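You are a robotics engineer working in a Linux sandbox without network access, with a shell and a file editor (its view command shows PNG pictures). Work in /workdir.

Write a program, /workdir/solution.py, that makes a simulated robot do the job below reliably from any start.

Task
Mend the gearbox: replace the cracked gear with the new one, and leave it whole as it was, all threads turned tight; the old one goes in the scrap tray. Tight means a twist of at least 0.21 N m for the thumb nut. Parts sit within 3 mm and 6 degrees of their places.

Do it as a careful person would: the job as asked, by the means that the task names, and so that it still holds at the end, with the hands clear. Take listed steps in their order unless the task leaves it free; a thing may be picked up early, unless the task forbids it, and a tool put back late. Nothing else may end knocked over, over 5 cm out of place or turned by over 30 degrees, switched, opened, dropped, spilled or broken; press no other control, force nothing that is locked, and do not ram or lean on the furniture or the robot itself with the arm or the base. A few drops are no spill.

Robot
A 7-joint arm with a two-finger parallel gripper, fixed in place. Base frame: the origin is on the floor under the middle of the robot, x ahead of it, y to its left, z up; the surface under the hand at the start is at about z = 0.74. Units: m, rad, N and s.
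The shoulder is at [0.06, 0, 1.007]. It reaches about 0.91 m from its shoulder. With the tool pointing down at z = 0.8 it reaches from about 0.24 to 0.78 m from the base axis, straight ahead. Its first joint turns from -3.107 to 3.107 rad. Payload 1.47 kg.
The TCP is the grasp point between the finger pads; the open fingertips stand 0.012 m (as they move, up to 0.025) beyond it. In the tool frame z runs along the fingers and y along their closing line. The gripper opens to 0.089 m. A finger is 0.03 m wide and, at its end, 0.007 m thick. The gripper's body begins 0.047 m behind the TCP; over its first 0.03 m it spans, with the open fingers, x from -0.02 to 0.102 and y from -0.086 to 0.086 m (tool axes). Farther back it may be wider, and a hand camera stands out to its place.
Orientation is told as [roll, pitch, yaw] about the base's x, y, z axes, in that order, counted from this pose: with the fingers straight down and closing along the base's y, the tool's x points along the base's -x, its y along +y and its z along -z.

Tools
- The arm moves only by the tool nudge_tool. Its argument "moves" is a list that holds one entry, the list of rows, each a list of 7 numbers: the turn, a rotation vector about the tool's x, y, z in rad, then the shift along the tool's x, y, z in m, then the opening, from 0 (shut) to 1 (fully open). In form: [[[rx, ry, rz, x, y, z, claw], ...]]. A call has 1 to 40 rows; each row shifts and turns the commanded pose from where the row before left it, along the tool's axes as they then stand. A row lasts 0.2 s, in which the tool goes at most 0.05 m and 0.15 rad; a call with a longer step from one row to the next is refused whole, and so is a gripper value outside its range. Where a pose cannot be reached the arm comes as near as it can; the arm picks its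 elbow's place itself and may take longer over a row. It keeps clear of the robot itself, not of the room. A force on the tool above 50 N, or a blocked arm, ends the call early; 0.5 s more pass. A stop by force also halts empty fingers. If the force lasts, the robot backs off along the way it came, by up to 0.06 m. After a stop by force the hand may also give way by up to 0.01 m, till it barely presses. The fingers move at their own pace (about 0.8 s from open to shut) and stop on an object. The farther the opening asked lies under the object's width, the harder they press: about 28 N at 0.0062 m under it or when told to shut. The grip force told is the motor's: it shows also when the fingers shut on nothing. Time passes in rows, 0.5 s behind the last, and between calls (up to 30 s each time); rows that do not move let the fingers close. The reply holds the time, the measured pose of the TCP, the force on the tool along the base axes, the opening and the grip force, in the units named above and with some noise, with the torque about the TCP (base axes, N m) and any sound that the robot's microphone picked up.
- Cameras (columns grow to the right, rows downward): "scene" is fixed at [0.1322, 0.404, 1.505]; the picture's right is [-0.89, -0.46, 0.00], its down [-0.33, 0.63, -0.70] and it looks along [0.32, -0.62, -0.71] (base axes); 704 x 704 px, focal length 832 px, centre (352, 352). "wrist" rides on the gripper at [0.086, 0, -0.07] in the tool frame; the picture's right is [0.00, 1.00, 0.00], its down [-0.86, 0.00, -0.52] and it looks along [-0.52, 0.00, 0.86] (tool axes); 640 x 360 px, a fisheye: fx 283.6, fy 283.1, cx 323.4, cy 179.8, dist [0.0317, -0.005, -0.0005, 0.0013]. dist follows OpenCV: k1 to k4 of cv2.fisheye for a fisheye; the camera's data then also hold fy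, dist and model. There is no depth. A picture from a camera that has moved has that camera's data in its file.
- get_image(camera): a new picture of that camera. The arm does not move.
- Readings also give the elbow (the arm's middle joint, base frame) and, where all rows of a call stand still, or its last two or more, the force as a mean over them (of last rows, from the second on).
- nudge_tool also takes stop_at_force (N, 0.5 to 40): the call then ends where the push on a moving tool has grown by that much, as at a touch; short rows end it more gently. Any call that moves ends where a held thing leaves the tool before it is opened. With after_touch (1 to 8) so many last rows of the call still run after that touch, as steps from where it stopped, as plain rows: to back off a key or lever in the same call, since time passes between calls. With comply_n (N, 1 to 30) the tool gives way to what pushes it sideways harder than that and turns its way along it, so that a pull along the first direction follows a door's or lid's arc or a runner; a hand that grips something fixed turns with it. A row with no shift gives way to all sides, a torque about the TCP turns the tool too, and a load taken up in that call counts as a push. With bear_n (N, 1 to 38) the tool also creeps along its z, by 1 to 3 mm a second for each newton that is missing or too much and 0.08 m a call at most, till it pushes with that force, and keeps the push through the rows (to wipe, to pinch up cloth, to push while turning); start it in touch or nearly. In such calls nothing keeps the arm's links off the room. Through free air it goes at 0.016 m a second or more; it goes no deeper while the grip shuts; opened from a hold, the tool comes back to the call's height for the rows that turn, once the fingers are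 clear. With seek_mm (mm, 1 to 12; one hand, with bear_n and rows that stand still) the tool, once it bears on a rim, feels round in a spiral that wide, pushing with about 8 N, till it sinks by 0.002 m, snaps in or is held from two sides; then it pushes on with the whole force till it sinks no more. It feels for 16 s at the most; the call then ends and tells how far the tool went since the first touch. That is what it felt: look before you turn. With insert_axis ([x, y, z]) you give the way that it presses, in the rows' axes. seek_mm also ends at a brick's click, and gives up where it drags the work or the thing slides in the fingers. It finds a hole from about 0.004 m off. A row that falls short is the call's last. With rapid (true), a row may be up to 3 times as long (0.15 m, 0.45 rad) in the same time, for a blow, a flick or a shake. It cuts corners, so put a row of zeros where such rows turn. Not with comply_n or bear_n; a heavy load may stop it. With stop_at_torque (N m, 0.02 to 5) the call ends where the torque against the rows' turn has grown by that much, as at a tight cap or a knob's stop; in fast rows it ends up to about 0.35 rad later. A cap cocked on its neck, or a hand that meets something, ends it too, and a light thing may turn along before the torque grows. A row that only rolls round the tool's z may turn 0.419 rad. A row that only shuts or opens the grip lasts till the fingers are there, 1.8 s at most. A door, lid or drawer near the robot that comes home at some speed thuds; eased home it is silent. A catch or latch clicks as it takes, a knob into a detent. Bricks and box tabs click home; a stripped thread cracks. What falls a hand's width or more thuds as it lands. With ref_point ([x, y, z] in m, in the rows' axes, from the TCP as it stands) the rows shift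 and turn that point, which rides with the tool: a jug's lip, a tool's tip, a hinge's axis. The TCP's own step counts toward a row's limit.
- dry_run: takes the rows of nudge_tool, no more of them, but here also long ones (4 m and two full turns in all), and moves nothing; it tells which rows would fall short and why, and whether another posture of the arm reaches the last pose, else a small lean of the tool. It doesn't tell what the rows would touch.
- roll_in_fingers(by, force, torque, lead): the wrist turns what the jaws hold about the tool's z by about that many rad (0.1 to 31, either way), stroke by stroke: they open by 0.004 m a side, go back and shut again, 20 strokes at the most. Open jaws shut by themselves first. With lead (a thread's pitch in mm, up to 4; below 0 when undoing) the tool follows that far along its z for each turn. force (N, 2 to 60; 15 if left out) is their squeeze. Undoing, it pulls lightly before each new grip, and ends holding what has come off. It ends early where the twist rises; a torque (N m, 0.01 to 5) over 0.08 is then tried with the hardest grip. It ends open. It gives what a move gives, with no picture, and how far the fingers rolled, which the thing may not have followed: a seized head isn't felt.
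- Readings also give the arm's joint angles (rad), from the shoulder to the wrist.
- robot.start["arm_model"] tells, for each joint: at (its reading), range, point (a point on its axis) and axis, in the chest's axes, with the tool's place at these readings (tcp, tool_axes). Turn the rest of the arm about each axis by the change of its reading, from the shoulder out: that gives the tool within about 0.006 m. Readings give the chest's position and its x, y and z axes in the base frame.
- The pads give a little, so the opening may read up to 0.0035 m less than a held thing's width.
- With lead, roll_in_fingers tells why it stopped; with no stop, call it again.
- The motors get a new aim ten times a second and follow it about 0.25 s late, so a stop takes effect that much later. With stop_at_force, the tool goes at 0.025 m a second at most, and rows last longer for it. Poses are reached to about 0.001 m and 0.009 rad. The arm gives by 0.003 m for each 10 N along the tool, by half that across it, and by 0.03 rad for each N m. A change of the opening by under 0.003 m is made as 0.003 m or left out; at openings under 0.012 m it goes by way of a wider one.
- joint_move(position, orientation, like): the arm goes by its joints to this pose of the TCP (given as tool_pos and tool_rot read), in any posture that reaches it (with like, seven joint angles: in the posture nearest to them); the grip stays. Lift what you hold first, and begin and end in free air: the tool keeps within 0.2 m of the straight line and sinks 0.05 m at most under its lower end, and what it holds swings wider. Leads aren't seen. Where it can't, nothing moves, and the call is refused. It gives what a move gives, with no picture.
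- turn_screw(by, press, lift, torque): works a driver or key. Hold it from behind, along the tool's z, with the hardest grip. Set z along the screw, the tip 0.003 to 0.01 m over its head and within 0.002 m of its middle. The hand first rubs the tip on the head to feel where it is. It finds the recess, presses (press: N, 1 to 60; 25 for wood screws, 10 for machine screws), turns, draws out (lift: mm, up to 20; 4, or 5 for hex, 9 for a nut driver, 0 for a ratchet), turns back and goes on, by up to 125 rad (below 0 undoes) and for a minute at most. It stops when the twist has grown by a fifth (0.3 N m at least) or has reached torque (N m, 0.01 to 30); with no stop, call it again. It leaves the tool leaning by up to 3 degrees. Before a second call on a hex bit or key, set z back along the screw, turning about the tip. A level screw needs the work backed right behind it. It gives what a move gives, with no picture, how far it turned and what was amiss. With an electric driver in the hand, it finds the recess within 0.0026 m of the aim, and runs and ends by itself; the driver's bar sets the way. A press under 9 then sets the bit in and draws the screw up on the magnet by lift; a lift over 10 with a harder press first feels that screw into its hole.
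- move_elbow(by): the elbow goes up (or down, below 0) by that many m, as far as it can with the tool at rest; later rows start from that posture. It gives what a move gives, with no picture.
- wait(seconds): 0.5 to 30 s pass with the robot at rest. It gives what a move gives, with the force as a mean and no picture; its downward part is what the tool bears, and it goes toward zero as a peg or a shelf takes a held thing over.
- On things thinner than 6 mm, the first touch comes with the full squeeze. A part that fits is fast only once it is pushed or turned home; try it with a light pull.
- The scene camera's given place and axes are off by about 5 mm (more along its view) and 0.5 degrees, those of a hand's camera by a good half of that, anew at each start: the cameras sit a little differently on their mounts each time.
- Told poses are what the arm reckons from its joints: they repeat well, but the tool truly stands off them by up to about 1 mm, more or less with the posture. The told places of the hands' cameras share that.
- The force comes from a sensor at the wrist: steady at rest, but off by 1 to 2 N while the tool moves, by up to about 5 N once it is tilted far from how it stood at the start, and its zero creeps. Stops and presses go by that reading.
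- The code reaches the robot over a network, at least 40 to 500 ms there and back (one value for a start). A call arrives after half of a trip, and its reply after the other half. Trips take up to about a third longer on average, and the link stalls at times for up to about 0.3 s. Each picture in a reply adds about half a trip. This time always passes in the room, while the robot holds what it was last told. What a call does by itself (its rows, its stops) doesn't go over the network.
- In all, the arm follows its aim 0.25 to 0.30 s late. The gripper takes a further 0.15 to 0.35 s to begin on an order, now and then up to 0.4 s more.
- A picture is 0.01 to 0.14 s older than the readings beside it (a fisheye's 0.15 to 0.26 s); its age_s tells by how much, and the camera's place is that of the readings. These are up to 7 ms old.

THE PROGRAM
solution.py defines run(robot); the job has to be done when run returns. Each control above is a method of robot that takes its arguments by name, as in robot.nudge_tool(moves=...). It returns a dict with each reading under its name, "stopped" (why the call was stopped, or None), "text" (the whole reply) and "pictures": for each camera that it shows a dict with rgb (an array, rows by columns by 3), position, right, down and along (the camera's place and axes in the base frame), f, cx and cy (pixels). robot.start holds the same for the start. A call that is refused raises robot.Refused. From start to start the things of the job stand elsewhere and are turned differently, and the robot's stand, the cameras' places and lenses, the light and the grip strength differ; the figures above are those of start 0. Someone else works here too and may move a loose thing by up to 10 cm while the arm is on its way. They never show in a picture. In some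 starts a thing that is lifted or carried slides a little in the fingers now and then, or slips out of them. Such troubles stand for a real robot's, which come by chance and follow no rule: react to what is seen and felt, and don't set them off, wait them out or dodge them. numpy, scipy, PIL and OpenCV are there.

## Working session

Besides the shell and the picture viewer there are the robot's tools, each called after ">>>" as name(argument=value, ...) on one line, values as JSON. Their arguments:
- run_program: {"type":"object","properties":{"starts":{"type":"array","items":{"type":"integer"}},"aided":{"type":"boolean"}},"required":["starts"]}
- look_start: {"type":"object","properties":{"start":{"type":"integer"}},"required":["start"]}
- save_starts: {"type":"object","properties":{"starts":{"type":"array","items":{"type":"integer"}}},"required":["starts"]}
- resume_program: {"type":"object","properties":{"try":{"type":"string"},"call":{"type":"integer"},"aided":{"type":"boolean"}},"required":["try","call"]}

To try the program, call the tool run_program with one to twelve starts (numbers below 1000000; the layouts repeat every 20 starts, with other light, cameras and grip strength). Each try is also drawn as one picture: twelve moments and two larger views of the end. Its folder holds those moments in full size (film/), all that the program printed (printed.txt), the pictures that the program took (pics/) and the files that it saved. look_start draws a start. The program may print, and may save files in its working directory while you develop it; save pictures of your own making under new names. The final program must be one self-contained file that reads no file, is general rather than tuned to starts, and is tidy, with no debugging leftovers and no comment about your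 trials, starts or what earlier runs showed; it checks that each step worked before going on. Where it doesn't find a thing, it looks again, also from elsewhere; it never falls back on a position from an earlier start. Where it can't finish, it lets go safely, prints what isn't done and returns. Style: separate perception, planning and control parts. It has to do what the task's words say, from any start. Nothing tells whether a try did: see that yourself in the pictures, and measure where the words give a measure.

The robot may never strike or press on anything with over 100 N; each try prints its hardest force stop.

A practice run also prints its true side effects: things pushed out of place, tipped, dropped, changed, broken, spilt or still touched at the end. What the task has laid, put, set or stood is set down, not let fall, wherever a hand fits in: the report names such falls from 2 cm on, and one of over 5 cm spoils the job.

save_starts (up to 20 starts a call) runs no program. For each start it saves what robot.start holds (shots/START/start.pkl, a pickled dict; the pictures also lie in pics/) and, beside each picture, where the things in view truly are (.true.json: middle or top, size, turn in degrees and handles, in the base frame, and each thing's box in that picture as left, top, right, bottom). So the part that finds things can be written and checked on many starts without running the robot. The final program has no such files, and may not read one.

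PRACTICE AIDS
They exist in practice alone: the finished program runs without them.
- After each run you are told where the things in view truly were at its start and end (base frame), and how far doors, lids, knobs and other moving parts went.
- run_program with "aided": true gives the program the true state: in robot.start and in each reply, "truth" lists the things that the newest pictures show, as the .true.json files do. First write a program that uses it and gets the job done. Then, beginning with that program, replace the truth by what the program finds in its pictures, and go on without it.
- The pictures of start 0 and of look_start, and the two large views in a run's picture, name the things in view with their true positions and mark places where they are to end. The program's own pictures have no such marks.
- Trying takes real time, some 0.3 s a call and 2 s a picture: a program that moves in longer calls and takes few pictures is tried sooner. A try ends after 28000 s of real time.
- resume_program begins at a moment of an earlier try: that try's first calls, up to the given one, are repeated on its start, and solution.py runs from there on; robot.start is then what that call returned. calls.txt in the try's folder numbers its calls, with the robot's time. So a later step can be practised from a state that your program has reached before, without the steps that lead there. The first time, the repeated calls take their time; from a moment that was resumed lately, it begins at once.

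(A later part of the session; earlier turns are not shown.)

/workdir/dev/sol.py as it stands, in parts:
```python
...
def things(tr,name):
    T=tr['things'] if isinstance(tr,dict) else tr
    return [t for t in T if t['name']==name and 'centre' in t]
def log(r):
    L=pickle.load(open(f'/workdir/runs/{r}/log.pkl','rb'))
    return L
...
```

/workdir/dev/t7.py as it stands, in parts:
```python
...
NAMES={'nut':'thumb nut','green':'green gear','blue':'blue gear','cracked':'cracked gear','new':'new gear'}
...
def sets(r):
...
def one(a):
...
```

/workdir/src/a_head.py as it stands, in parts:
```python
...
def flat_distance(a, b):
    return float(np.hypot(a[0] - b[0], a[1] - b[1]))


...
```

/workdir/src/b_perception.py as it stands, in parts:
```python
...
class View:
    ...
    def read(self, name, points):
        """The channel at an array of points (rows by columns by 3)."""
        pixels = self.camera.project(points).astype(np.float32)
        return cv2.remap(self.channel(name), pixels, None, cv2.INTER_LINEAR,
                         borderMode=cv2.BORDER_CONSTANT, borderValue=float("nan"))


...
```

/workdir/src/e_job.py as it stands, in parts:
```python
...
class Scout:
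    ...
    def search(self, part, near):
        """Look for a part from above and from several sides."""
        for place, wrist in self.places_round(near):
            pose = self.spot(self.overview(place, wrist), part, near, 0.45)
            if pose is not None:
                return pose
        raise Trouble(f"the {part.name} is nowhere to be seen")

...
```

>>> run_program(starts=[0,3,4,5,7,8], aided=true)

```text
start 0: the program ran to its end; ended at 1039 s after 522 calls; force stops 0; side effects: none; picture: runs/023_start0/film.png
truly, at the start (base frame, m): new gear middle [0.445, -0.3, 0.762], turned -83.0 degrees; blue gear middle [0.478, -0.16, 0.784], turned -90.0 degrees; green gear middle [0.478, -0.202, 0.789], turned -90.0 degrees; acrylic cover middle [0.478, -0.16, 0.806], turned -90.0 degrees; thumb nut middle [0.478, -0.068, 0.818], turned -90.0 degrees; thumb nut middle [0.478, -0.252, 0.818], turned -90.0 degrees; cracked gear middle [0.478, -0.118, 0.779], turned -90.0 degrees; scrap tray top [0.528, 0.1, 0.744], turned -90.0 degrees; gearbox leaflet middle [0.726, -0.135, 0.873], turned -88.0 degrees; scrap tray middle [0.528, 0.1, 0.755], turned -90.0 degrees
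truly, at the end (base frame, m): new gear middle [0.478, -0.118, 0.779], turned -66.0 degrees; blue gear middle [0.478, -0.16, 0.784], turned -103.0 degrees; green gear middle [0.478, -0.202, 0.789], turned -99.0 degrees; acrylic cover middle [0.478, -0.16, 0.806], turned -90.0 degrees; thumb nut middle [0.478, -0.068, 0.818], turned 19.0 degrees; thumb nut middle [0.478, -0.252, 0.818], turned 143.0 degrees; cracked gear middle [0.53, 0.098, 0.766], turned -60.0 degrees; scrap tray top [0.529, 0.1, 0.744], turned -89.0 degrees; scrap tray middle [0.529, 0.1, 0.755], turned -89.0 degrees; gearbox leaflet middle [0.799, -0.145, 0.873], turned -106.0 degrees
inject nut at the green gear traywall tumble
Trouble at 'take off the nut at the green gear': it slipped out of the fingers
inject nut at the new gear far tumble
Trouble at 'screw on the nut at the new gear': it slipped out of the fingers
The gearbox is mended.
clock 1038.2 calls 522 pics 63

start 3: the program ran to its end; ended at 2141 s after 1102 calls; force stops 0; side effects: none; picture: runs/023_start3/film.png
truly, at the start (base frame, m): new gear middle [0.621, 0.149, 0.762], turned -47.0 degrees; blue gear middle [0.451, 0.296, 0.784], turned -45.0 degrees; green gear middle [0.481, 0.266, 0.789], turned -45.0 degrees; acrylic cover middle [0.451, 0.296, 0.806], turned -45.0 degrees; thumb nut middle [0.386, 0.361, 0.818], turned -45.0 degrees; thumb nut middle [0.516, 0.231, 0.818], turned -45.0 degrees; cracked gear middle [0.422, 0.325, 0.779], turned -45.0 degrees; scrap tray top [0.303, 0.515, 0.744], turned -45.0 degrees
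truly, at the end (base frame, m): new gear middle [0.421, 0.325, 0.779], turned -33.0 degrees; blue gear middle [0.451, 0.296, 0.784], turned -49.0 degrees; green gear middle [0.481, 0.266, 0.789], turned -45.0 degrees; acrylic cover middle [0.451, 0.296, 0.806], turned -45.0 degrees; thumb nut middle [0.282, 0.573, 0.758], turned -126.0 degrees; thumb nut middle [0.516, 0.231, 0.819], turned -112.0 degrees; cracked gear middle [0.308, 0.494, 0.766], turned 77.0 degrees; scrap tray top [0.297, 0.523, 0.744], turned -43.0 degrees; scrap tray middle [0.297, 0.523, 0.755], turned -43.0 degrees; gearbox leaflet middle [0.622, 0.587, 0.873], turned -40.0 degrees; reel of wire middle [0.274, 0.996, 0.762], turned 9.0 degrees
inject nut at the new gear plate 
Trouble at 'take off the nut at the new gear': it slipped out of the fingers
inject nut at the green gear intray 
Trouble at 'screw on the nut at the green gear': it slipped out of the fingers
Trouble at 'screw on the nut at the green gear': the hand met something on its way down
Trouble at 'screw on the nut at the green gear': the hand met something on its way down
Trouble at 'screw on the nut at the green gear': the nut at the green gear could not be pinned down
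Trouble at 'screw on the nut at the green gear': the nut at the green gear could not be pinned down
Trouble at 'screw on the nut at the green gear': the nut at the green gear could not be pinned down
inject nut at the green gear onbox 
Trouble at 'screw on the nut at the green gear': it slipped out of the fingers
inject nut at the new gear intray tumble
Trouble at 'screw on the nut at the new gear': it slipped out of the fingers
Trouble at 'screw on the nut at the new gear': the hand met something on its way down
Trouble at 'screw on the nut at the new gear': the hand met something on its way down
Trouble at 'screw on the nut at the new gear': the hand met something on its way down
Trouble at 'screw on the nut at the new gear': the hand met something on its way down
Trouble at 'screw on the nut at the new gear': the hand met something on its way down
Trouble at 'screw on the nut at the new gear': the hand met something on its way down
Trouble at 'screw on the nut at the new gear': the hand met something on its way down
Trouble at 'screw on the nut at the new gear': the hand met something on its way down
Not done: screw on the nut at the new gear; see that the cracked gear is still in the tray
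clock 2141.1 calls 1102 pics 207

start 4: the program ran to its end; ended at 1074 s after 597 calls; force stops 0; side effects: none; picture: runs/023_start4/film.png
truly, at the start (base frame, m): new gear middle [0.314, 0.303, 0.762], turned -79.0 degrees; blue gear middle [0.451, 0.366, 0.784], turned -45.0 degrees; green gear middle [0.481, 0.337, 0.789], turned -45.0 degrees; acrylic cover middle [0.451, 0.366, 0.806], turned -45.0 degrees; thumb nut middle [0.386, 0.431, 0.818], turned -45.0 degrees; thumb nut middle [0.516, 0.301, 0.818], turned -45.0 degrees; cracked gear middle [0.422, 0.396, 0.779], turned -45.0 degrees; scrap tray top [0.303, 0.586, 0.744], turned -45.0 degrees
truly, at the end (base frame, m): new gear middle [0.422, 0.396, 0.779], turned -80.0 degrees; blue gear middle [0.451, 0.367, 0.784], turned -76.0 degrees; green gear middle [0.481, 0.337, 0.789], turned -61.0 degrees; acrylic cover middle [0.451, 0.366, 0.806], turned -45.0 degrees; thumb nut middle [0.232, 0.443, 0.749], turned -164.0 degrees; thumb nut middle [0.272, 0.567, 0.756], turned 47.0 degrees; cracked gear middle [0.334, 0.592, 0.766], turned -21.0 degrees; scrap tray top [0.303, 0.591, 0.744], turned -45.0 degrees; scrap tray middle [0.303, 0.591, 0.755], turned -45.0 degrees
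inject nut at the green gear plate 
Trouble at 'take off the nut at the green gear': it slipped out of the fingers
inject nut at the new gear traywall 
Trouble at 'take off the nut at the new gear': it slipped out of the fingers
inject nut at the green gear other 
Trouble at 'screw on the nut at the green gear': it slipped out of the fingers
Trouble at 'screw on the nut at the green gear': the nut at the green gear is nowhere to be seen
Trouble at 'screw on the nut at the green gear': the hand met something on its way down
Trouble at 'screw on the nut at the green gear': the hand met something on its way down
Trouble at 'screw on the nut at the green gear': the hand met something on its way down
Trouble at 'screw on the nut at the green gear': the hand met something on its way down
Trouble at 'screw on the nut at the green gear': the hand met something on its way down
Trouble at 'screw on the nut at the green gear': the hand met something on its way down
Trouble at 'screw on the nut at the green gear': the hand met something on its way down
Not done: screw on the nut at the green gear; screw on the nut at the new gear; see that the cracked gear is still in the tray
clock 1074.2 calls 597 pics 109

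start 5: the program ran to its end; ended at 1302 s after 683 calls; force stops 0; side effects: none; picture: runs/023_start5/film.png
truly, at the start (base frame, m): new gear middle [0.517, 0.076, 0.762], turned -108.0 degrees; blue gear middle [0.522, 0.225, 0.784], turned -45.0 degrees; green gear middle [0.551, 0.195, 0.789], turned -45.0 degrees; acrylic cover middle [0.522, 0.225, 0.806], turned -45.0 degrees; thumb nut middle [0.457, 0.29, 0.818], turned -45.0 degrees; thumb nut middle [0.587, 0.16, 0.818], turned -45.0 degrees; cracked gear middle [0.492, 0.254, 0.779], turned -45.0 degrees; scrap tray top [0.412, 0.359, 0.744], turned 32.0 degrees; scrap tray middle [0.412, 0.359, 0.755], turned 32.0 degrees
truly, at the end (base frame, m): new gear middle [0.492, 0.254, 0.779], turned -96.0 degrees; blue gear middle [0.522, 0.225, 0.784], turned 180.0 degrees; green gear middle [0.552, 0.195, 0.789], turned -45.0 degrees; acrylic cover middle [0.522, 0.225, 0.806], turned -45.0 degrees; thumb nut middle [0.386, 0.314, 0.758], turned 142.0 degrees; thumb nut middle [0.587, 0.16, 0.819], turned 172.0 degrees; cracked gear middle [0.397, 0.378, 0.766], turned -11.0 degrees; scrap tray top [0.392, 0.377, 0.744], turned 52.0 degrees; scrap tray middle [0.392, 0.377, 0.755], turned 52.0 degrees; gearbox leaflet middle [0.776, 0.385, 0.873], turned -29.0 degrees
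inject nut at the green gear onbox tumble
Trouble at 'take off the nut at the green gear': it slipped out of the fingers
Trouble at 'take off the nut at the green gear': the fingers shut to 0.000 m, not 0.029 m
inject nut at the new gear intray tumble
Trouble at 'screw on the nut at the new gear': it slipped out of the fingers
Trouble at 'screw on the nut at the new gear': the hand met something on its way down
Trouble at 'screw on the nut at the new gear': the fingers shut to 0.033 m, not 0.029 m
Trouble at 'screw on the nut at the new gear': the fingers shut to 0.034 m, not 0.029 m
Trouble at 'screw on the nut at the new gear': the hand met something on its way down
Trouble at 'screw on the nut at the new gear': the hand met something on its way down
Trouble at 'screw on the nut at the new gear': the hand met something on its way down
Trouble at 'screw on the nut at the new gear': the fingers shut to 0.020 m, not 0.029 m
Trouble at 'screw on the nut at the new gear': the hand met something on its way down
Not done: screw on the nut at the new gear; see that the cracked gear is still in the tray
clock 1301.5 calls 683 pics 88

start 7: the program ran to its end; ended at 1370 s after 723 calls; force stops 0; side effects: none; picture: runs/023_start7/film.png
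truly, at the start (base frame, m): new gear middle [0.514, -0.431, 0.762], turned -42.0 degrees; blue gear middle [0.478, -0.21, 0.784], turned -90.0 degrees; green gear middle [0.478, -0.252, 0.789], turned -90.0 degrees; acrylic cover middle [0.478, -0.21, 0.806], turned -90.0 degrees; thumb nut middle [0.478, -0.118, 0.818], turned -90.0 degrees; thumb nut middle [0.478, -0.302, 0.818], turned -90.0 degrees; cracked gear middle [0.478, -0.168, 0.779], turned -90.0 degrees; scrap tray top [0.528, 0.05, 0.744], turned -90.0 degrees; scrap tray middle [0.528, 0.05, 0.755], turned -90.0 degrees; gearbox leaflet middle [0.753, -0.142, 0.873], turned -88.0 degrees
truly, at the end (base frame, m): new gear middle [0.478, -0.168, 0.779], turned -26.0 degrees; blue gear middle [0.478, -0.21, 0.784], turned -73.0 degrees; green gear middle [0.478, -0.252, 0.789], turned -133.0 degrees; acrylic cover middle [0.479, -0.21, 0.806], turned -90.0 degrees; thumb nut middle [0.478, -0.118, 0.818], turned -78.0 degrees; thumb nut middle [0.478, -0.302, 0.818], turned -88.0 degrees; cracked gear middle [0.529, 0.049, 0.766], turned -60.0 degrees; scrap tray top [0.528, 0.051, 0.744], turned -90.0 degrees; scrap tray middle [0.528, 0.051, 0.755], turned -90.0 degrees; gearbox leaflet middle [0.755, -0.142, 0.873], turned -88.0 degrees
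inject nut at the green gear intray 
Trouble at 'take off the nut at the green gear': it slipped out of the fingers
inject nut at the green gear onbox tumble
Trouble at 'screw on the nut at the green gear': it slipped out of the fingers
inject nut at the green gear traywall 
Trouble at 'screw on the nut at the green gear': it slipped out of the fingers
inject nut at the green gear onbox tumble
Trouble at 'screw on the nut at the green gear': it slipped out of the fingers
The gearbox is mended.
clock 1369.5 calls 723 pics 99

start 8: the program ran to its end; ended at 1239 s after 571 calls; force stops 0; side effects: none; picture: runs/023_start8/film.png
truly, at the start (base frame, m): new gear middle [0.69, 0.236, 0.762], turned 59.0 degrees; blue gear middle [0.416, 0.331, 0.784], turned -45.0 degrees; green gear middle [0.445, 0.301, 0.789], turned -45.0 degrees; acrylic cover middle [0.416, 0.331, 0.806], turned -45.0 degrees; thumb nut middle [0.351, 0.396, 0.818], turned -45.0 degrees; thumb nut middle [0.481, 0.266, 0.818], turned -45.0 degrees; cracked gear middle [0.386, 0.361, 0.779], turned -45.0 degrees; scrap tray top [0.267, 0.55, 0.744], turned -45.0 degrees; scrap tray middle [0.267, 0.55, 0.755], turned -45.0 degrees
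truly, at the end (base frame, m): new gear middle [0.386, 0.36, 0.779], turned 89.0 degrees; blue gear middle [0.416, 0.331, 0.784], turned -45.0 degrees; green gear middle [0.446, 0.302, 0.789], turned -45.0 degrees; acrylic cover middle [0.416, 0.331, 0.806], turned -45.0 degrees; thumb nut middle [0.351, 0.396, 0.818], turned 85.0 degrees; thumb nut middle [0.481, 0.266, 0.818], turned 147.0 degrees; cracked gear middle [0.26, 0.566, 0.766], turned -31.0 degrees; scrap tray top [0.267, 0.551, 0.744], turned -45.0 degrees; scrap tray middle [0.267, 0.551, 0.755], turned -45.0 degrees; gearbox leaflet middle [0.586, 0.611, 0.873], turned -52.0 degrees
inject nut at the green gear other tumble
Trouble at 'take off the nut at the green gear': it slipped out of the fingers
inject nut at the new gear far tumble
Trouble at 'take off the nut at the new gear': it slipped out of the fingers
inject nut at the new gear other tumble
Trouble at 'screw on the nut at the new gear': it slipped out of the fingers
The gearbox is mended.
clock 1237.3 calls 571 pics 77
```

```bash
cd /workdir && cat > dev/rec.py <<'EOF'
# condensed recovery story of a run: python dev/rec.py RUN [from_line]
exec(open('/workdir/dev/t7.py').read().split("def one(a)")[0])
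import re
NAMES['cover']='acrylic cover'
r=sys.argv[1]; L=log(r); S=iter(sets(r)); on=False; last=''
for n,l in enumerate(open(f'/workdir/runs/{r}/trace.txt')):
    l=l.strip(); o=None
    if l.startswith('INJECT') and 'END' not in l: o=l; on=True
    if l.startswith('< close_views'):
        part,idx=next(S); mid=np.mean([L[i]['pos'] for i in idx],0)
        ts=[t for i in idx for t in things(L[i]['truth'],NAMES[part])] if L[idx[0]]['truth'] else []
        t=min(ts,key=lambda t:flat_distance(t['centre'],mid)) if ts else None
        o='  pics %d true %s'%(idx[0],t and (t['centre'],t['tilt']))
    if l.startswith('. find_fallen'): o='    found '+l.split('-> ')[1]
    if l.startswith('. rise_over_seat') and on and not l.endswith('None'): o='    rise'+l.split('->')[1]
    if l.startswith('< take_up_first') and on: o='      '+l[16:70]
    if l.startswith(('> drag','> seize','> park','> search','> pick_up','> shove')) and on: o='    '+l[:70]
    if l.startswith('#') and 'force on the tool' in l and on: o='        stop '+re.search(r' p(\[.*?\])',l).group(1)
    if l.startswith('< attempt'): on=False
    if l.startswith('!!'):
        on=True
        if l!=last: o='    '+l[:90]
    last=l
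    if o and n>=int(sys.argv[2] if len(sys.argv)>2 else 0): print(n,o)
EOF
python dev/rec.py 023_start3 | grep -v "stop" | head -75; python - <<'EOF'
exec(open('/workdir/dev/t7.py').read().split("def one(a)")[0])
L=log('023_start0'); last=None
for i,e in enumerate(L):
    t=[x.get('centre') for x in things(e['truth'],'gearbox leaflet')]
    if t and t!=last: print(i,e['tag'],t); last=t
EOF
grep -n "INJECT" runs/023_start0/trace.txt
```

```text
331 INJECT nut at the new gear plate lean 0.00
343     !! Slipped('it slipped out of the fingers')
363   pics 11 true ([0.404, 0.262, 0.748], 180)
368     found P([404.9, 262.3, 757.1] 3.141 t180.0)
380   pics 14 true ([0.404, 0.262, 0.748], 180)
384     found P([404.6, 262.3, 757.1] -3.064 t180.0)
387     > seize(nut at the new gear)
393       S([397.1, 254.7, 768.7] y0.79 l-0.25 w0.029)
400     > park()
406       S([254.7, 334.8, 767.7] y4.45 l1.25 w0.030)
429   pics 17 true ([0.259, 0.354, 0.754], 90)
432     found P([257.8, 346.0, 754.7] 1.363 t90.0)
435     > seize(nut at the new gear)
441       S([261.1, 362.0, 773.7] y4.50 l-0.25 w0.029)
448     > park()
453       S([256.7, 338.4, 762.1] y4.45 l1.25 w0.030)
477   pics 20 true ([0.263, 0.353, 0.749], 0)
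480     found P([263.5, 353.3, 740.1] 0.054 t0.0)
833 INJECT nut at the green gear intray lean 0.00
844     !! Slipped('it slipped out of the fingers')
864   pics 46 true ([0.297, 0.481, 0.756], 46)
868     found P([359.1, 404.7, 810.9] -3.126 t44.5)
880   pics 49 true ([0.297, 0.481, 0.756], 46)
889     found P([294.2, 475.7, 762.0] -1.464 t125.2)
901   pics 52 true ([0.297, 0.481, 0.756], 46)
908     found P([292.5, 497.2, 754.7] -1.677 t90.0)
917     > seize(nut at the green gear)
920       S([291.3, 485.8, 774.3] y1.46 l0.00 w0.029)
924     !! Trouble('the hand met something on its way down')
943   pics 55 true ([0.297, 0.482, 0.756], 46)
950     found P([291.9, 496.1, 754.7] -1.690 t90.0)
959     > seize(nut at the green gear)
963       S([291.2, 490.6, 774.3] y1.45 l0.00 w0.029)
970     !! Trouble('the hand met something on its way down')
989   pics 58 true ([0.298, 0.484, 0.756], 46)
997     found P([263.4, 353.3, 740.1] 0.102 t0.0)
1011   pics 61 true ([0.263, 0.353, 0.749], 0)
1013     found None
1014     > search_fallen(nut at the green gear, [0.2634, 0.3533, 0.7401])
1039     found P([290.8, 497.0, 754.7] -1.248 t90.0)
1052   pics 67 true ([0.298, 0.484, 0.756], 46)
1060     found P([263.8, 354.1, 740.1] 0.083 t0.0)
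1074   pics 70 true ([0.263, 0.353, 0.749], 0)
1076     found None
1077     > search_fallen(nut at the green gear, [0.2638, 0.3541, 0.7401])
1101     found None
1126     found P([290.5, 496.9, 754.7] -1.253 t90.0)
1129     !! Trouble('the nut at the green gear could not be pinned down')
1146   pics 79 true ([0.298, 0.484, 0.756], 46)
1153     found P([263.1, 353.6, 740.1] -0.076 t0.0)
1167   pics 82 true ([0.263, 0.353, 0.749], 0)
1169     found None
1170     > search_fallen(nut at the green gear, [0.2631, 0.3536, 0.7401])
1194     found P([289.7, 495.6, 754.7] -1.046 t90.0)
1207   pics 88 true ([0.298, 0.484, 0.756], 46)
1215     found P([263.4, 353.8, 740.1] 0.105 t0.0)
1229   pics 91 true ([0.263, 0.353, 0.749], 0)
1231     found None
1232     > search_fallen(nut at the green gear, [0.2634, 0.3538, 0.7401])
1259     found P([291.5, 496.4, 754.7] -1.224 t90.0)
1262     !! Trouble('the nut at the green gear could not be pinned down')
1279   pics 97 true ([0.298, 0.484, 0.756], 46)
1287     found P([263.6, 353.9, 740.1] 0.115 t0.0)
1301   pics 100 true ([0.263, 0.353, 0.749], 0)
1303     found None
1304     > search_fallen(nut at the green gear, [0.2636, 0.3539, 0.7401])
1332     found P([291.5, 495.8, 754.7] -1.236 t90.0)
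1345   pics 106 true ([0.298, 0.484, 0.756], 46)
1353     found P([263.5, 353.6, 740.1] 0.201 t0.0)
1367   pics 109 true ([0.263, 0.353, 0.749], 0)
1369     found None
1370     > search_fallen(nut at the green gear, [0.2635, 0.3536, 0.7401])
1394     found None
1417     found None
1442     found None
0 1 [[0.726, -0.135, 0.873]]
48 400 [[0.799, -0.145, 0.873]]
236:        INJECT nut at the green gear traywall lean 1.13
247:        INJECT END
873:        INJECT nut at the new gear far lean 1.06
884:        INJECT END
```

```bash
cd /workdir && cat dev/t7.py dev/pics.py; python - <<'EOF'
exec(open('/workdir/dev/t7.py').read().split("def one(a)")[0])
for d in sorted(glob.glob('/workdir/runs/0[12]*')):
    r=d.split('/')[-1]
    try: L=log(r)
    except Exception: continue
    seen={}
    for i,e in enumerate(L):
        tr=e.get('truth')
        if not tr: continue
        tr=tr['things'] if isinstance(tr,dict) else tr
        for t in tr:
            if 'centre' in t and not any(w in t['name'] for w in ('gear ','nut','cover')) and not t['name'].endswith('gear'):
                c=t['centre']
                if t['name'] in seen and flat_distance(c,seen[t['name']][1])>0.012: print(r,t['name'],seen[t['name']],'->',e['tag'],c)
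                seen[t['name']]=(e['tag'],c)
EOF
sed -n 868,886p runs/023_start0/trace.txt | cut -c1-170
```

```text
exec(open('/workdir/dev/sol.py').read())
import re
from multiprocessing import Pool
NAMES={'nut':'thumb nut','green':'green gear','blue':'blue gear','cracked':'cracked gear','new':'new gear'}
KINDS={'nut':NUT,'green':GREEN,'blue':BLUE,'cracked':CRACKED,'new':NEW}
def sets(r):
    out=[]; cur=None; part=None
    for l in open(f'/workdir/runs/{r}/trace.txt'):
        m=re.search(r'> locate\((\w+)',l)
        if m: part=m.group(1)
        if '> close_views' in l: cur=[]
        m=re.search(r'PIC (\d+)',l)
        if m and cur is not None: cur.append(int(m.group(1)))
        if '< close_views' in l: out.append((part,cur)); cur=None
    return out
def one(a):
    r,part,idx=a; L=LOGS[r]; kind=KINDS[part]
    mid=np.mean([L[i]['pos'] for i in idx],0)
    ts=[t for i in idx for t in things(L[i]['truth'],NAMES[part])]
    if not ts: return f'{r} {part} {idx[0]} no truth'
    t=min(ts,key=lambda t:flat_distance(t['centre'],mid)); views=[view_of(L[i]) for i in idx]
    t0=time.process_time(); res=[]
    orig=Outline._best
    def spy(self,*a): x=orig(self,*a); res.append(x); return x
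    Outline._best=spy
    p=find_fallen(views,kind,np.array(t['centre']),0.03,L[idx[0]]['table'],lambda p:True); Outline._best=orig
    s=f"{r[4:]} {part} {idx[0]} true t{t['tilt']} z{t['centre'][2]}"
    if p is None: return s+' NONE '+str([round(m,2) for _,m in res])
    o=Outline(views,kind,np.array(t['centre']),L[idx[0]]['table'])
    per=[o._best([x],[0,1],[3],o._on_table)[1] for x in sorted(rest_tilts(kind))]
    return s+' -> t%.0f err %s'%(np.degrees(p.tilt),np.round((p.place(kind.height/2*Z)-t['centre'])*1e3).astype(int))+' fits '+' '.join('%.0f:%.2f'%(np.degrees(q.tilt),m) for q,m in res[:3])+' rest '+str(np.round(per,2))+' %.1fs'%(time.process_time()-t0)
if __name__=='__main__':
    step=int(sys.argv[1]); LOGS={r:log(r) for r in sys.argv[2:]}
    jobs=[(r,p,i) for r in LOGS for p,i in sets(r) if p in KINDS][::step]
    with Pool(2) as P: print('\n'.join(P.map(one,jobs)))
exec(open('/workdir/dev/sol.py').read())
# usage: pics.py run:idx,idx run:idx ...
ims=[]
for a in sys.argv[1:]:
    r,ii=a.split(':'); L=log(r)
    for i in ii.split(','):
        im=rgb_of(L[int(i)]).copy()
        if im.shape[0]>400: im=cv2.resize(im,(360,360),interpolation=cv2.INTER_AREA)
        cv2.putText(im,f'{r}:{i}',(4,14),0,0.5,(255,255,0),1); ims.append(im)
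sheet(ims,'/tmp/p.png',2)
021_start18 scrap tray ('23', [0.409, 0.55, 0.755]) -> 140 [0.417, 0.562, 0.755]
023_start0 gearbox leaflet ('379', [0.726, -0.135, 0.873]) -> 400 [0.799, -0.145, 0.873]
023_start5 gearbox leaflet ('121', [0.769, 0.375, 0.873]) -> 150 [0.776, 0.385, 0.873]
023_start5 scrap tray ('648', [0.402, 0.367, 0.755]) -> 665 [0.392, 0.377, 0.755]
          #381 1r  t747 p[407.8, 81.3, 768.3] r[-0.004, 0.007, -0.522] F[0.1, -0.1, 0.1] Tz-0.01 w0.0452 q0.2 0.1 0.0 2.7 0.0 0.4 -2.4  
          #382 1r  t749 p[407.8, 81.3, 768.3] r[-0.004, 0.007, -0.52] F[0.01, -0.27, 0.08] Tz-0.01 w0.0300 q0.2 0.1 0.0 2.7 0.0 0.4 -2.4  
        > carry(nut at the new gear)
          #383 5r  t751 p[407.7, 80.8, 866.8] r[0.002, 0.004, -0.521] F[0.3, -0.3, -1.1] Tz-0.02 w0.0300 q0.2 -0.2 0.0 2.6 0.0 0.8 -2.4  
      > face_nut(nut at the new gear, -2.7500)
        INJECT nut at the new gear far lean 1.06
        #384 4r  t752 p[407.5, 80.6, 866.7] r[0.003, 0.0, -1.882] F[0.2, -0.1, -1.3] Tz-0.01 w0.0300 q0.0 -0.2 0.2 2.6 0.1 0.8 -1.1  
        #385 13r  t756 p[697.9, 46.4, 875.6] r[0.002, 0.002, -3.075] F[-0.1, -0.4, -0.8] Tz-0.01 w0.0300 q0.1 0.7 0.0 1.4 -0.0 1.1 0.0  
        #386 11r  t759 p[698.1, 46.7, 875.5] r[-0.009, 1.056, -3.08] F[0.0, -0.5, -0.2] Tz0.03 w0.0300 q0.1 0.6 -0.1 2.2 -0.0 -0.7 0.0  
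        #387 6r  t761 p[808.2, 55.6, 885.5] r[0.018, 1.061, -3.065] F[-15.4, -0.4, 11.6] Tz-0.21 w0.0300 q0.1 0.8 -0.1 1.8 -0.0 -0.5 0.0  
        #388 2r {'stop_at_force': 3.0} t762 p[809.1, 54.7, 887.0] r[0.023, 1.059, -3.065] F[-7.4, -1.5, 4.2] Tz-0.13 w0.0300 q0.1 0.8 -0.1 1.8 0.0 -0.5 0.0 stopped in row
        #389 1r  t764 p[808.5, 56.6, 886.6] r[0.014, 1.049, -3.07] F[-3.1, 0.36, 1.04] Tz0.0 w0.0420 q0.1 0.8 -0.1 1.8 0.0 -0.4 0.0  
        #390 4r  t766 p[808.4, 56.1, 887.0] r[0.016, 1.049, -3.07] F[-2.42, 0.35, 0.72] Tz-0.01 w0.0420 q0.1 0.8 -0.1 1.8 0.0 -0.4 0.0  
        #391 6r  t768 p[702.1, 46.2, 884.4] r[-0.017, 1.067, -3.089] F[0.1, -0.6, 0.6] Tz0.04 w0.0420 q0.1 0.5 -0.1 2.2 -0.0 -0.7 0.1  
        #392 11r  t771 p[701.7, 46.4, 884.7] r[0.004, 0.0, -3.074] F[0.1, -0.4, -0.4] Tz-0.01 w0.0416 q0.0 0.7 0.1 1.3 -0.0 1.1 0.0  
        #393 7r  t773 p[552.7, 63.7, 883.9] r[-0.003, 0.0, -3.073] F[0.3, -0.2, -0.4] Tz-0.01 w0.0420 q0.1 0.2 0.1 2.1 -0.0 0.9 0.1  
        INJECT END
        #394 8r  t774 p[553.0, 63.6, 883.8] r[-0.003, 0.0, -3.073] F[0.25, -0.38, -0.36] Tz-0.01 w0.0000 q0.1 0.2 0.1 2.1 -0.0 0.9 0.1 the held thing left the tool (injec
        !! Slipped('it slipped out of the fingers')
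```

```bash
cd /workdir && python dev/rec.py 023_start4 | tail -52 | head -34; sed -n 1,400p runs/023_start5/trace.txt | grep -n "#1[2-4][0-9] " | grep -v PIC | cut -c1-150 | awk '{ if ($0 ~ /F\[-?[0-9]\.[0-9]+, -?[0-9]\.[0-9]+, -?[0-9]\./) print }' | head -30
```

```text
1078     found None
1095     found None
1116     found P([263.9, 572.5, 762.3] 2.419 t126.9)
1129   pics 88 true ([0.269, 0.56, 0.758], 58)
1135     found P([261.7, 545.3, 754.6] 1.132 t90.0)
1144     > seize(nut at the green gear)
1148       S([271.7, 566.6, 774.2] y4.27 l0.00 w0.029)
1150         stop [271.8, 567.1, 793.9]
1151         stop [272.1, 566.8, 794.0]
1152     !! Trouble('the hand met something on its way down')
1172   pics 91 true ([0.27, 0.561, 0.756], 46)
1178     found P([267.0, 549.7, 751.1] 1.318 t66.6)
1187     > seize(nut at the green gear)
1191       S([269.6, 560.0, 775.3] y4.46 l0.00 w0.029)
1193         stop [269.0, 559.9, 793.9]
1194         stop [268.5, 560.0, 793.9]
1195     !! Trouble('the hand met something on its way down')
1215   pics 94 true ([0.27, 0.562, 0.756], 46)
1221     found P([268.0, 551.7, 751.1] 1.380 t60.5)
1230     > seize(nut at the green gear)
1234       S([272.1, 573.3, 776.4] y4.52 l0.00 w0.029)
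1236         stop [272.8, 573.3, 793.8]
1237         stop [272.9, 573.5, 793.9]
1238     !! Trouble('the hand met something on its way down')
1258   pics 97 true ([0.271, 0.563, 0.756], 46)
1264     found P([268.7, 551.8, 751.2] 1.410 t65.0)
1273     > seize(nut at the green gear)
1277       S([270.3, 562.1, 775.7] y4.55 l0.00 w0.029)
1279         stop [270.5, 562.7, 793.8]
1280         stop [270.6, 562.8, 793.9]
1281     !! Trouble('the hand met something on its way down')
1301   pics 100 true ([0.271, 0.565, 0.756], 46)
1307     found P([269.7, 554.6, 750.4] 1.395 t60.1)
1316     > seize(nut at the green gear)
302:        #120 3r  t209 p[554.1, 393.1, 974.8] r[0.003, -0.004, -0.587] F[-0.1, -0.5, -0.2] Tz0.0 w0.0884 q0.2 0.7 0.8 1.2 -0.5 1.4 -1.6  
312:        #122 10r  t214 p[554.4, 393.4, 974.7] r[-0.003, 0.0, 1.733] F[-0.3, -0.1, -0.1] Tz0.0 w0.0884 q0.6 0.6 0.1 1.2 -0.1 1.3 2.1  
313:        #123 5r  t216 p[617.2, 341.9, 974.4] r[0.005, -0.003, 1.318] F[-0.5, -0.4, -0.3] Tz-0.01 w0.0884 q0.5 0.7 0.0 1.0 0.0 1.4 2.4  
314:        #124 6r  t218 p[617.0, 342.3, 861.8] r[0.002, 0.003, 1.318] F[0.0, -0.3, -0.4] Tz-0.01 w0.0884 q0.6 0.7 0.0 1.3 -0.0 1.1 2.4  
316:      #125 1r  t219 p[617.0, 342.4, 862.1] r[0.0, 0.003, 1.318] F[-0.05, -0.33, -0.44] Tz-0.01 w0.0432 q0.6 0.7 0.0 1.3 -0.0 1.1 2.4  
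317:      #126 23r {'stop_at_force': 6.0} t224 p[616.5, 341.8, 783.0] r[0.0, 0.003, 1.318] F[-0.3, -0.4, -0.3] Tz-0.01 w0.0432 q0.6 0.8 -0.0 1.3 0.0 1
318:      #127 3r {'stop_at_force': 6.0} t226 p[617.1, 341.7, 774.7] r[0.0, 0.003, 1.318] F[0.1, -1.0, 0.1] Tz-0.02 w0.0432 q0.6 0.9 -0.0 1.3 0.0 0.9 
319:      #128 1r  t227 p[616.8, 342.4, 774.9] r[0.0, 0.003, 1.318] F[0.06, -0.41, -0.01] Tz0.0 w0.0292 q0.6 0.9 -0.0 1.3 0.0 0.9 2.4  
321:        #129 20r {'stop_at_force': 10} t232 p[616.6, 341.8, 872.7] r[0.0, 0.003, 1.318] F[-0.4, -0.2, -1.2] Tz-0.01 w0.0292 q0.6 0.7 -0.0 1.3 0.0 
325:        #131 5r  t234 p[616.3, 342.3, 974.8] r[0.0, 0.005, 1.318] F[-0.3, -0.4, -1.0] Tz-0.01 w0.0292 q0.6 0.7 -0.0 1.0 0.0 1.4 2.4  
326:        #132 15r  t237 p[536.2, -30.5, 972.5] r[0.003, -0.007, 0.785] F[0.0, -0.2, -1.2] Tz-0.02 w0.0292 q0.2 0.0 -0.3 2.0 0.0 1.1 2.3  
327:        #133 6r  t239 p[536.0, -29.0, 872.7] r[-0.002, -0.001, 0.785] F[-0.4, 0.1, -1.0] Tz-0.01 w0.0292 q0.2 0.1 -0.3 2.2 0.1 0.8 2.3  
328:        #134 5r  t241 p[535.9, -30.1, 873.1] r[0.004, -0.346, 0.785] F[-0.3, -0.3, -0.9] Tz0.0 w0.0292 q0.1 0.0 -0.3 2.3 0.5 0.6 1.8  
331:        #135 18r {'stop_at_force': 5.0} t245 p[536.4, -29.0, 787.4] r[0.004, -0.346, 0.785] F[-0.2, 0.0, -1.0] Tz-0.01 w0.0292 q0.1 0.3 -0.2 2.3 0
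332:        #136 11r {'stop_at_force': 3.0} t248 p[537.5, -29.1, 774.7] r[0.004, -0.346, 0.785] F[-0.1, -0.3, 0.0] Tz0.01 w0.0292 q0.1 0.3 -0.2 2.3 0.
335:        #137 1r  t249 p[537.5, -29.1, 774.7] r[0.004, -0.346, 0.785] F[0.08, -0.27, -0.21] Tz0.02 w0.0444 q0.1 0.3 -0.2 2.3 0.9 0.4 1.5  
336:        #138 3r  t250 p[536.7, -29.3, 799.7] r[0.004, -0.346, 0.784] F[-0.3, 0.2, -0.4] Tz-0.02 w0.0444 q0.1 0.2 -0.2 2.4 0.8 0.5 1.6  
337:        #139 4r  t252 p[536.9, -28.7, 861.7] r[-0.002, -0.354, 0.785] F[-0.3, -0.4, -0.4] Tz0.0 w0.0444 q0.1 0.1 -0.3 2.4 0.6 0.6 1.8  
338:        #140 5r  t254 p[537.0, -29.0, 861.7] r[-0.005, -0.002, 0.786] F[-0.2, -0.1, -0.4] Tz0.0 w0.0444 q0.2 0.2 -0.3 2.2 0.1 0.8 2.2  
341:        #141 1r  t256 p[537.0, -29.0, 861.6] r[-0.002, 0.005, 0.785] F[-0.23, -0.29, -0.28] Tz-0.03 w0.0888 q0.2 0.2 -0.3 2.2 0.1 0.8 2.2  
342:        #142 2r  t257 p[536.2, -29.1, 893.2] r[-0.004, -0.003, 0.785] F[-0.2, -0.2, -0.5] Tz0.0 w0.0888 q0.2 0.1 -0.3 2.1 0.0 0.9 2.3  
343:        #143 5r  t258 p[497.1, -102.0, 891.2] r[0.004, -0.002, 1.077] F[-0.4, 0.0, -0.1] Tz0.0 w0.0888 q0.1 0.0 -0.4 2.2 0.0 0.9 1.8  
345:        #145 4r  t260 p[497.1, -101.7, 891.1] r[0.005, -0.004, 2.428] F[-0.2, 0.1, -0.2] Tz-0.02 w0.0888 q0.1 0.0 -0.3 2.2 0.0 0.9 0.5  
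346:        #146 8r  t262 p[614.1, -37.5, 893.0] r[-0.005, -0.002, 3.077] F[-0.2, -0.4, -0.1] Tz-0.02 w0.0888 q0.1 0.4 -0.2 1.8 0.1 1.0 -0.1  
348:        #148 4r  t264 p[613.4, -37.3, 892.9] r[0.0, 0.002, -1.852] F[-0.4, 0.1, 0.0] Tz0.0 w0.0888 q-0.1 0.4 0.0 1.8 0.0 1.0 -1.4  
349:        #149 7r  t266 p[506.3, 44.1, 891.9] r[0.002, 0.005, -1.211] F[-0.2, -0.3, 0.0] Tz0.0 w0.0888 q-0.0 0.0 0.1 2.2 0.0 0.9 -1.8  
```

```bash
cd /workdir && python dev/rec.py 023_start5 | tail -62 | head -44; python dev/pics.py 023_start3:52,53,54 023_start5:58,59,60
```

```text
459     found P([453.9, 30.2, 745.7] 0.351 t44.5)
465     > seize(nut at the green gear)
469       S([461.5, 33.0, 773.5] y3.49 l0.00 w0.029)
476     > park()
481       S([528.3, -28.5, 767.7] y3.41 l0.78 w0.030)
484         stop [529.0, -28.8, 768.1]
504   pics 31 true ([0.543, -0.025, 0.749], 0)
507     found P([542.8, -24.7, 739.7] -0.009 t0.0)
1057 INJECT nut at the new gear intray lean 1.17
1071     !! Slipped('it slipped out of the fingers')
1091   pics 61 true ([0.391, 0.305, 0.758], 90)
1097     found P([379.0, 305.2, 764.8] -0.065 t90.0)
1109   pics 64 true ([0.391, 0.305, 0.758], 90)
1115     found P([394.7, 307.3, 770.9] 0.601 t114.8)
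1124     > seize(nut at the new gear)
1130       S([382.1, 298.6, 785.0] y0.60 l-0.25 w0.029)
1132         stop [381.7, 299.3, 795.6]
1133         stop [381.9, 298.4, 795.4]
1134     !! Trouble('the hand met something on its way down')
1155   pics 67 true ([0.393, 0.305, 0.758], 90)
1163     found P([395.4, 308.6, 770.2] 0.584 t109.5)
1172     > seize(nut at the new gear)
1178       S([392.0, 306.3, 788.4] y0.58 l-0.25 w0.029)
1182     !! Trouble('the fingers shut to 0.033 m, not 0.029 m')
1204   pics 70 true ([0.391, 0.308, 0.758], 90)
1210     found P([393.8, 312.1, 767.2] 0.650 t108.9)
1219     > seize(nut at the new gear)
1225       S([385.9, 306.1, 784.0] y0.65 l-0.25 w0.029)
1229     !! Trouble('the fingers shut to 0.034 m, not 0.029 m')
1251   pics 73 true ([0.388, 0.309, 0.758], 90)
1257     found P([380.7, 312.7, 758.1] -0.682 t53.9)
1266     > seize(nut at the new gear)
1271       S([391.7, 303.8, 783.9] y2.46 l-0.25 w0.029)
1273         stop [393.3, 303.7, 795.2]
1274         stop [392.6, 303.7, 795.3]
1275     !! Trouble('the hand met something on its way down')
1295   pics 76 true ([0.388, 0.309, 0.758], 90)
1301     found P([389.0, 318.0, 763.3] -2.070 t90.0)
1310     > seize(nut at the new gear)
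1314       S([386.4, 313.2, 782.9] y1.07 l0.00 w0.029)
1316         stop [386.9, 313.8, 793.6]
1317         stop [386.7, 313.7, 793.6]
1318     !! Trouble('the hand met something on its way down')
1338   pics 79 true ([0.389, 0.309, 0.758], 90)
```

```bash
cd /workdir && python dev/pics.py 023_start3:52,53,54 023_start5:64,65,66; sed -n 285,304p runs/023_start5/trace.txt | cut -c1-170
```

```text
          #110 PIC 15 wrist
        < overview View
        > spot_fallen([View, View, View], nut at the green gear, [0.5863, 0.16], 0.3000)
          . best_pose() -> [P([621.3, 349.4, 753.1] -2.111 t77.4), 1.0562]
          . find_fallen(nut, [0.5863, 0.16], 0.3000, 0.7397, function) -> P([621.3, 349.4, 753.1] -2.111 t77.4)
        < spot_fallen P([621.3, 349.4, 753.1] -2.111 t77.4)
      < search_fallen P([621.3, 349.4, 753.1] -2.111 t77.4)
      > close_views([0.6213, 0.3494, 0.7531])
        #111 1r  t196 p[578.6, 100.5, 1051.8] r[0.0, 0.0, 1.438] F[-0.09, -0.12, -0.3] Tz-0.01 w0.0884 q0.3 0.2 -0.1 1.6 0.0 1.4 1.9  
        #112 10r  t199 p[631.3, 270.0, 892.0] r[-0.002, -0.002, 1.698] F[-0.1, -0.3, -0.3] Tz-0.01 w0.0884 q0.4 0.6 0.1 1.4 -0.0 1.1 1.9  
        #113 PIC 16 wrist
        #114 4r  t201 p[631.0, 269.7, 976.0] r[0.004, 0.0, 1.698] F[-0.4, 0.0, -0.4] Tz-0.01 w0.0884 q0.4 0.6 0.1 1.2 -0.0 1.4 1.9  
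        #115 4r  t202 p[630.9, 270.1, 975.7] r[0.002, 0.0, -3.016] F[-0.5, -0.2, 0.0] Tz0.0 w0.0884 q0.2 0.6 0.3 1.2 -0.2 1.4 0.4  
        #116 6r  t204 p[608.7, 346.0, 975.2] r[0.0, -0.002, -2.588] F[-0.1, 0.0, -0.4] Tz-0.01 w0.0884 q0.3 0.7 0.4 1.1 -0.2 1.4 0.1  
        #117 PIC 17 wrist
        #118 4r  t206 p[609.1, 346.0, 974.6] r[-0.007, 0.0, -1.012] F[0.1, -0.5, -0.3] Tz-0.01 w0.0884 q0.2 0.8 0.7 1.1 -0.4 1.5 -1.4  
        #119 6r  t208 p[554.6, 394.0, 976.0] r[0.003, -0.004, -0.587] F[0.0, -0.4, -0.4] Tz0.0 w0.0884 q0.2 0.7 0.8 1.2 -0.5 1.4 -1.6  
        #120 3r  t209 p[554.1, 393.1, 974.8] r[0.003, -0.004, -0.587] F[-0.1, -0.5, -0.2] Tz0.0 w0.0884 q0.2 0.7 0.8 1.2 -0.5 1.4 -1.6  
        #121 PIC 18 wrist
      < close_views [View, View, View]
```

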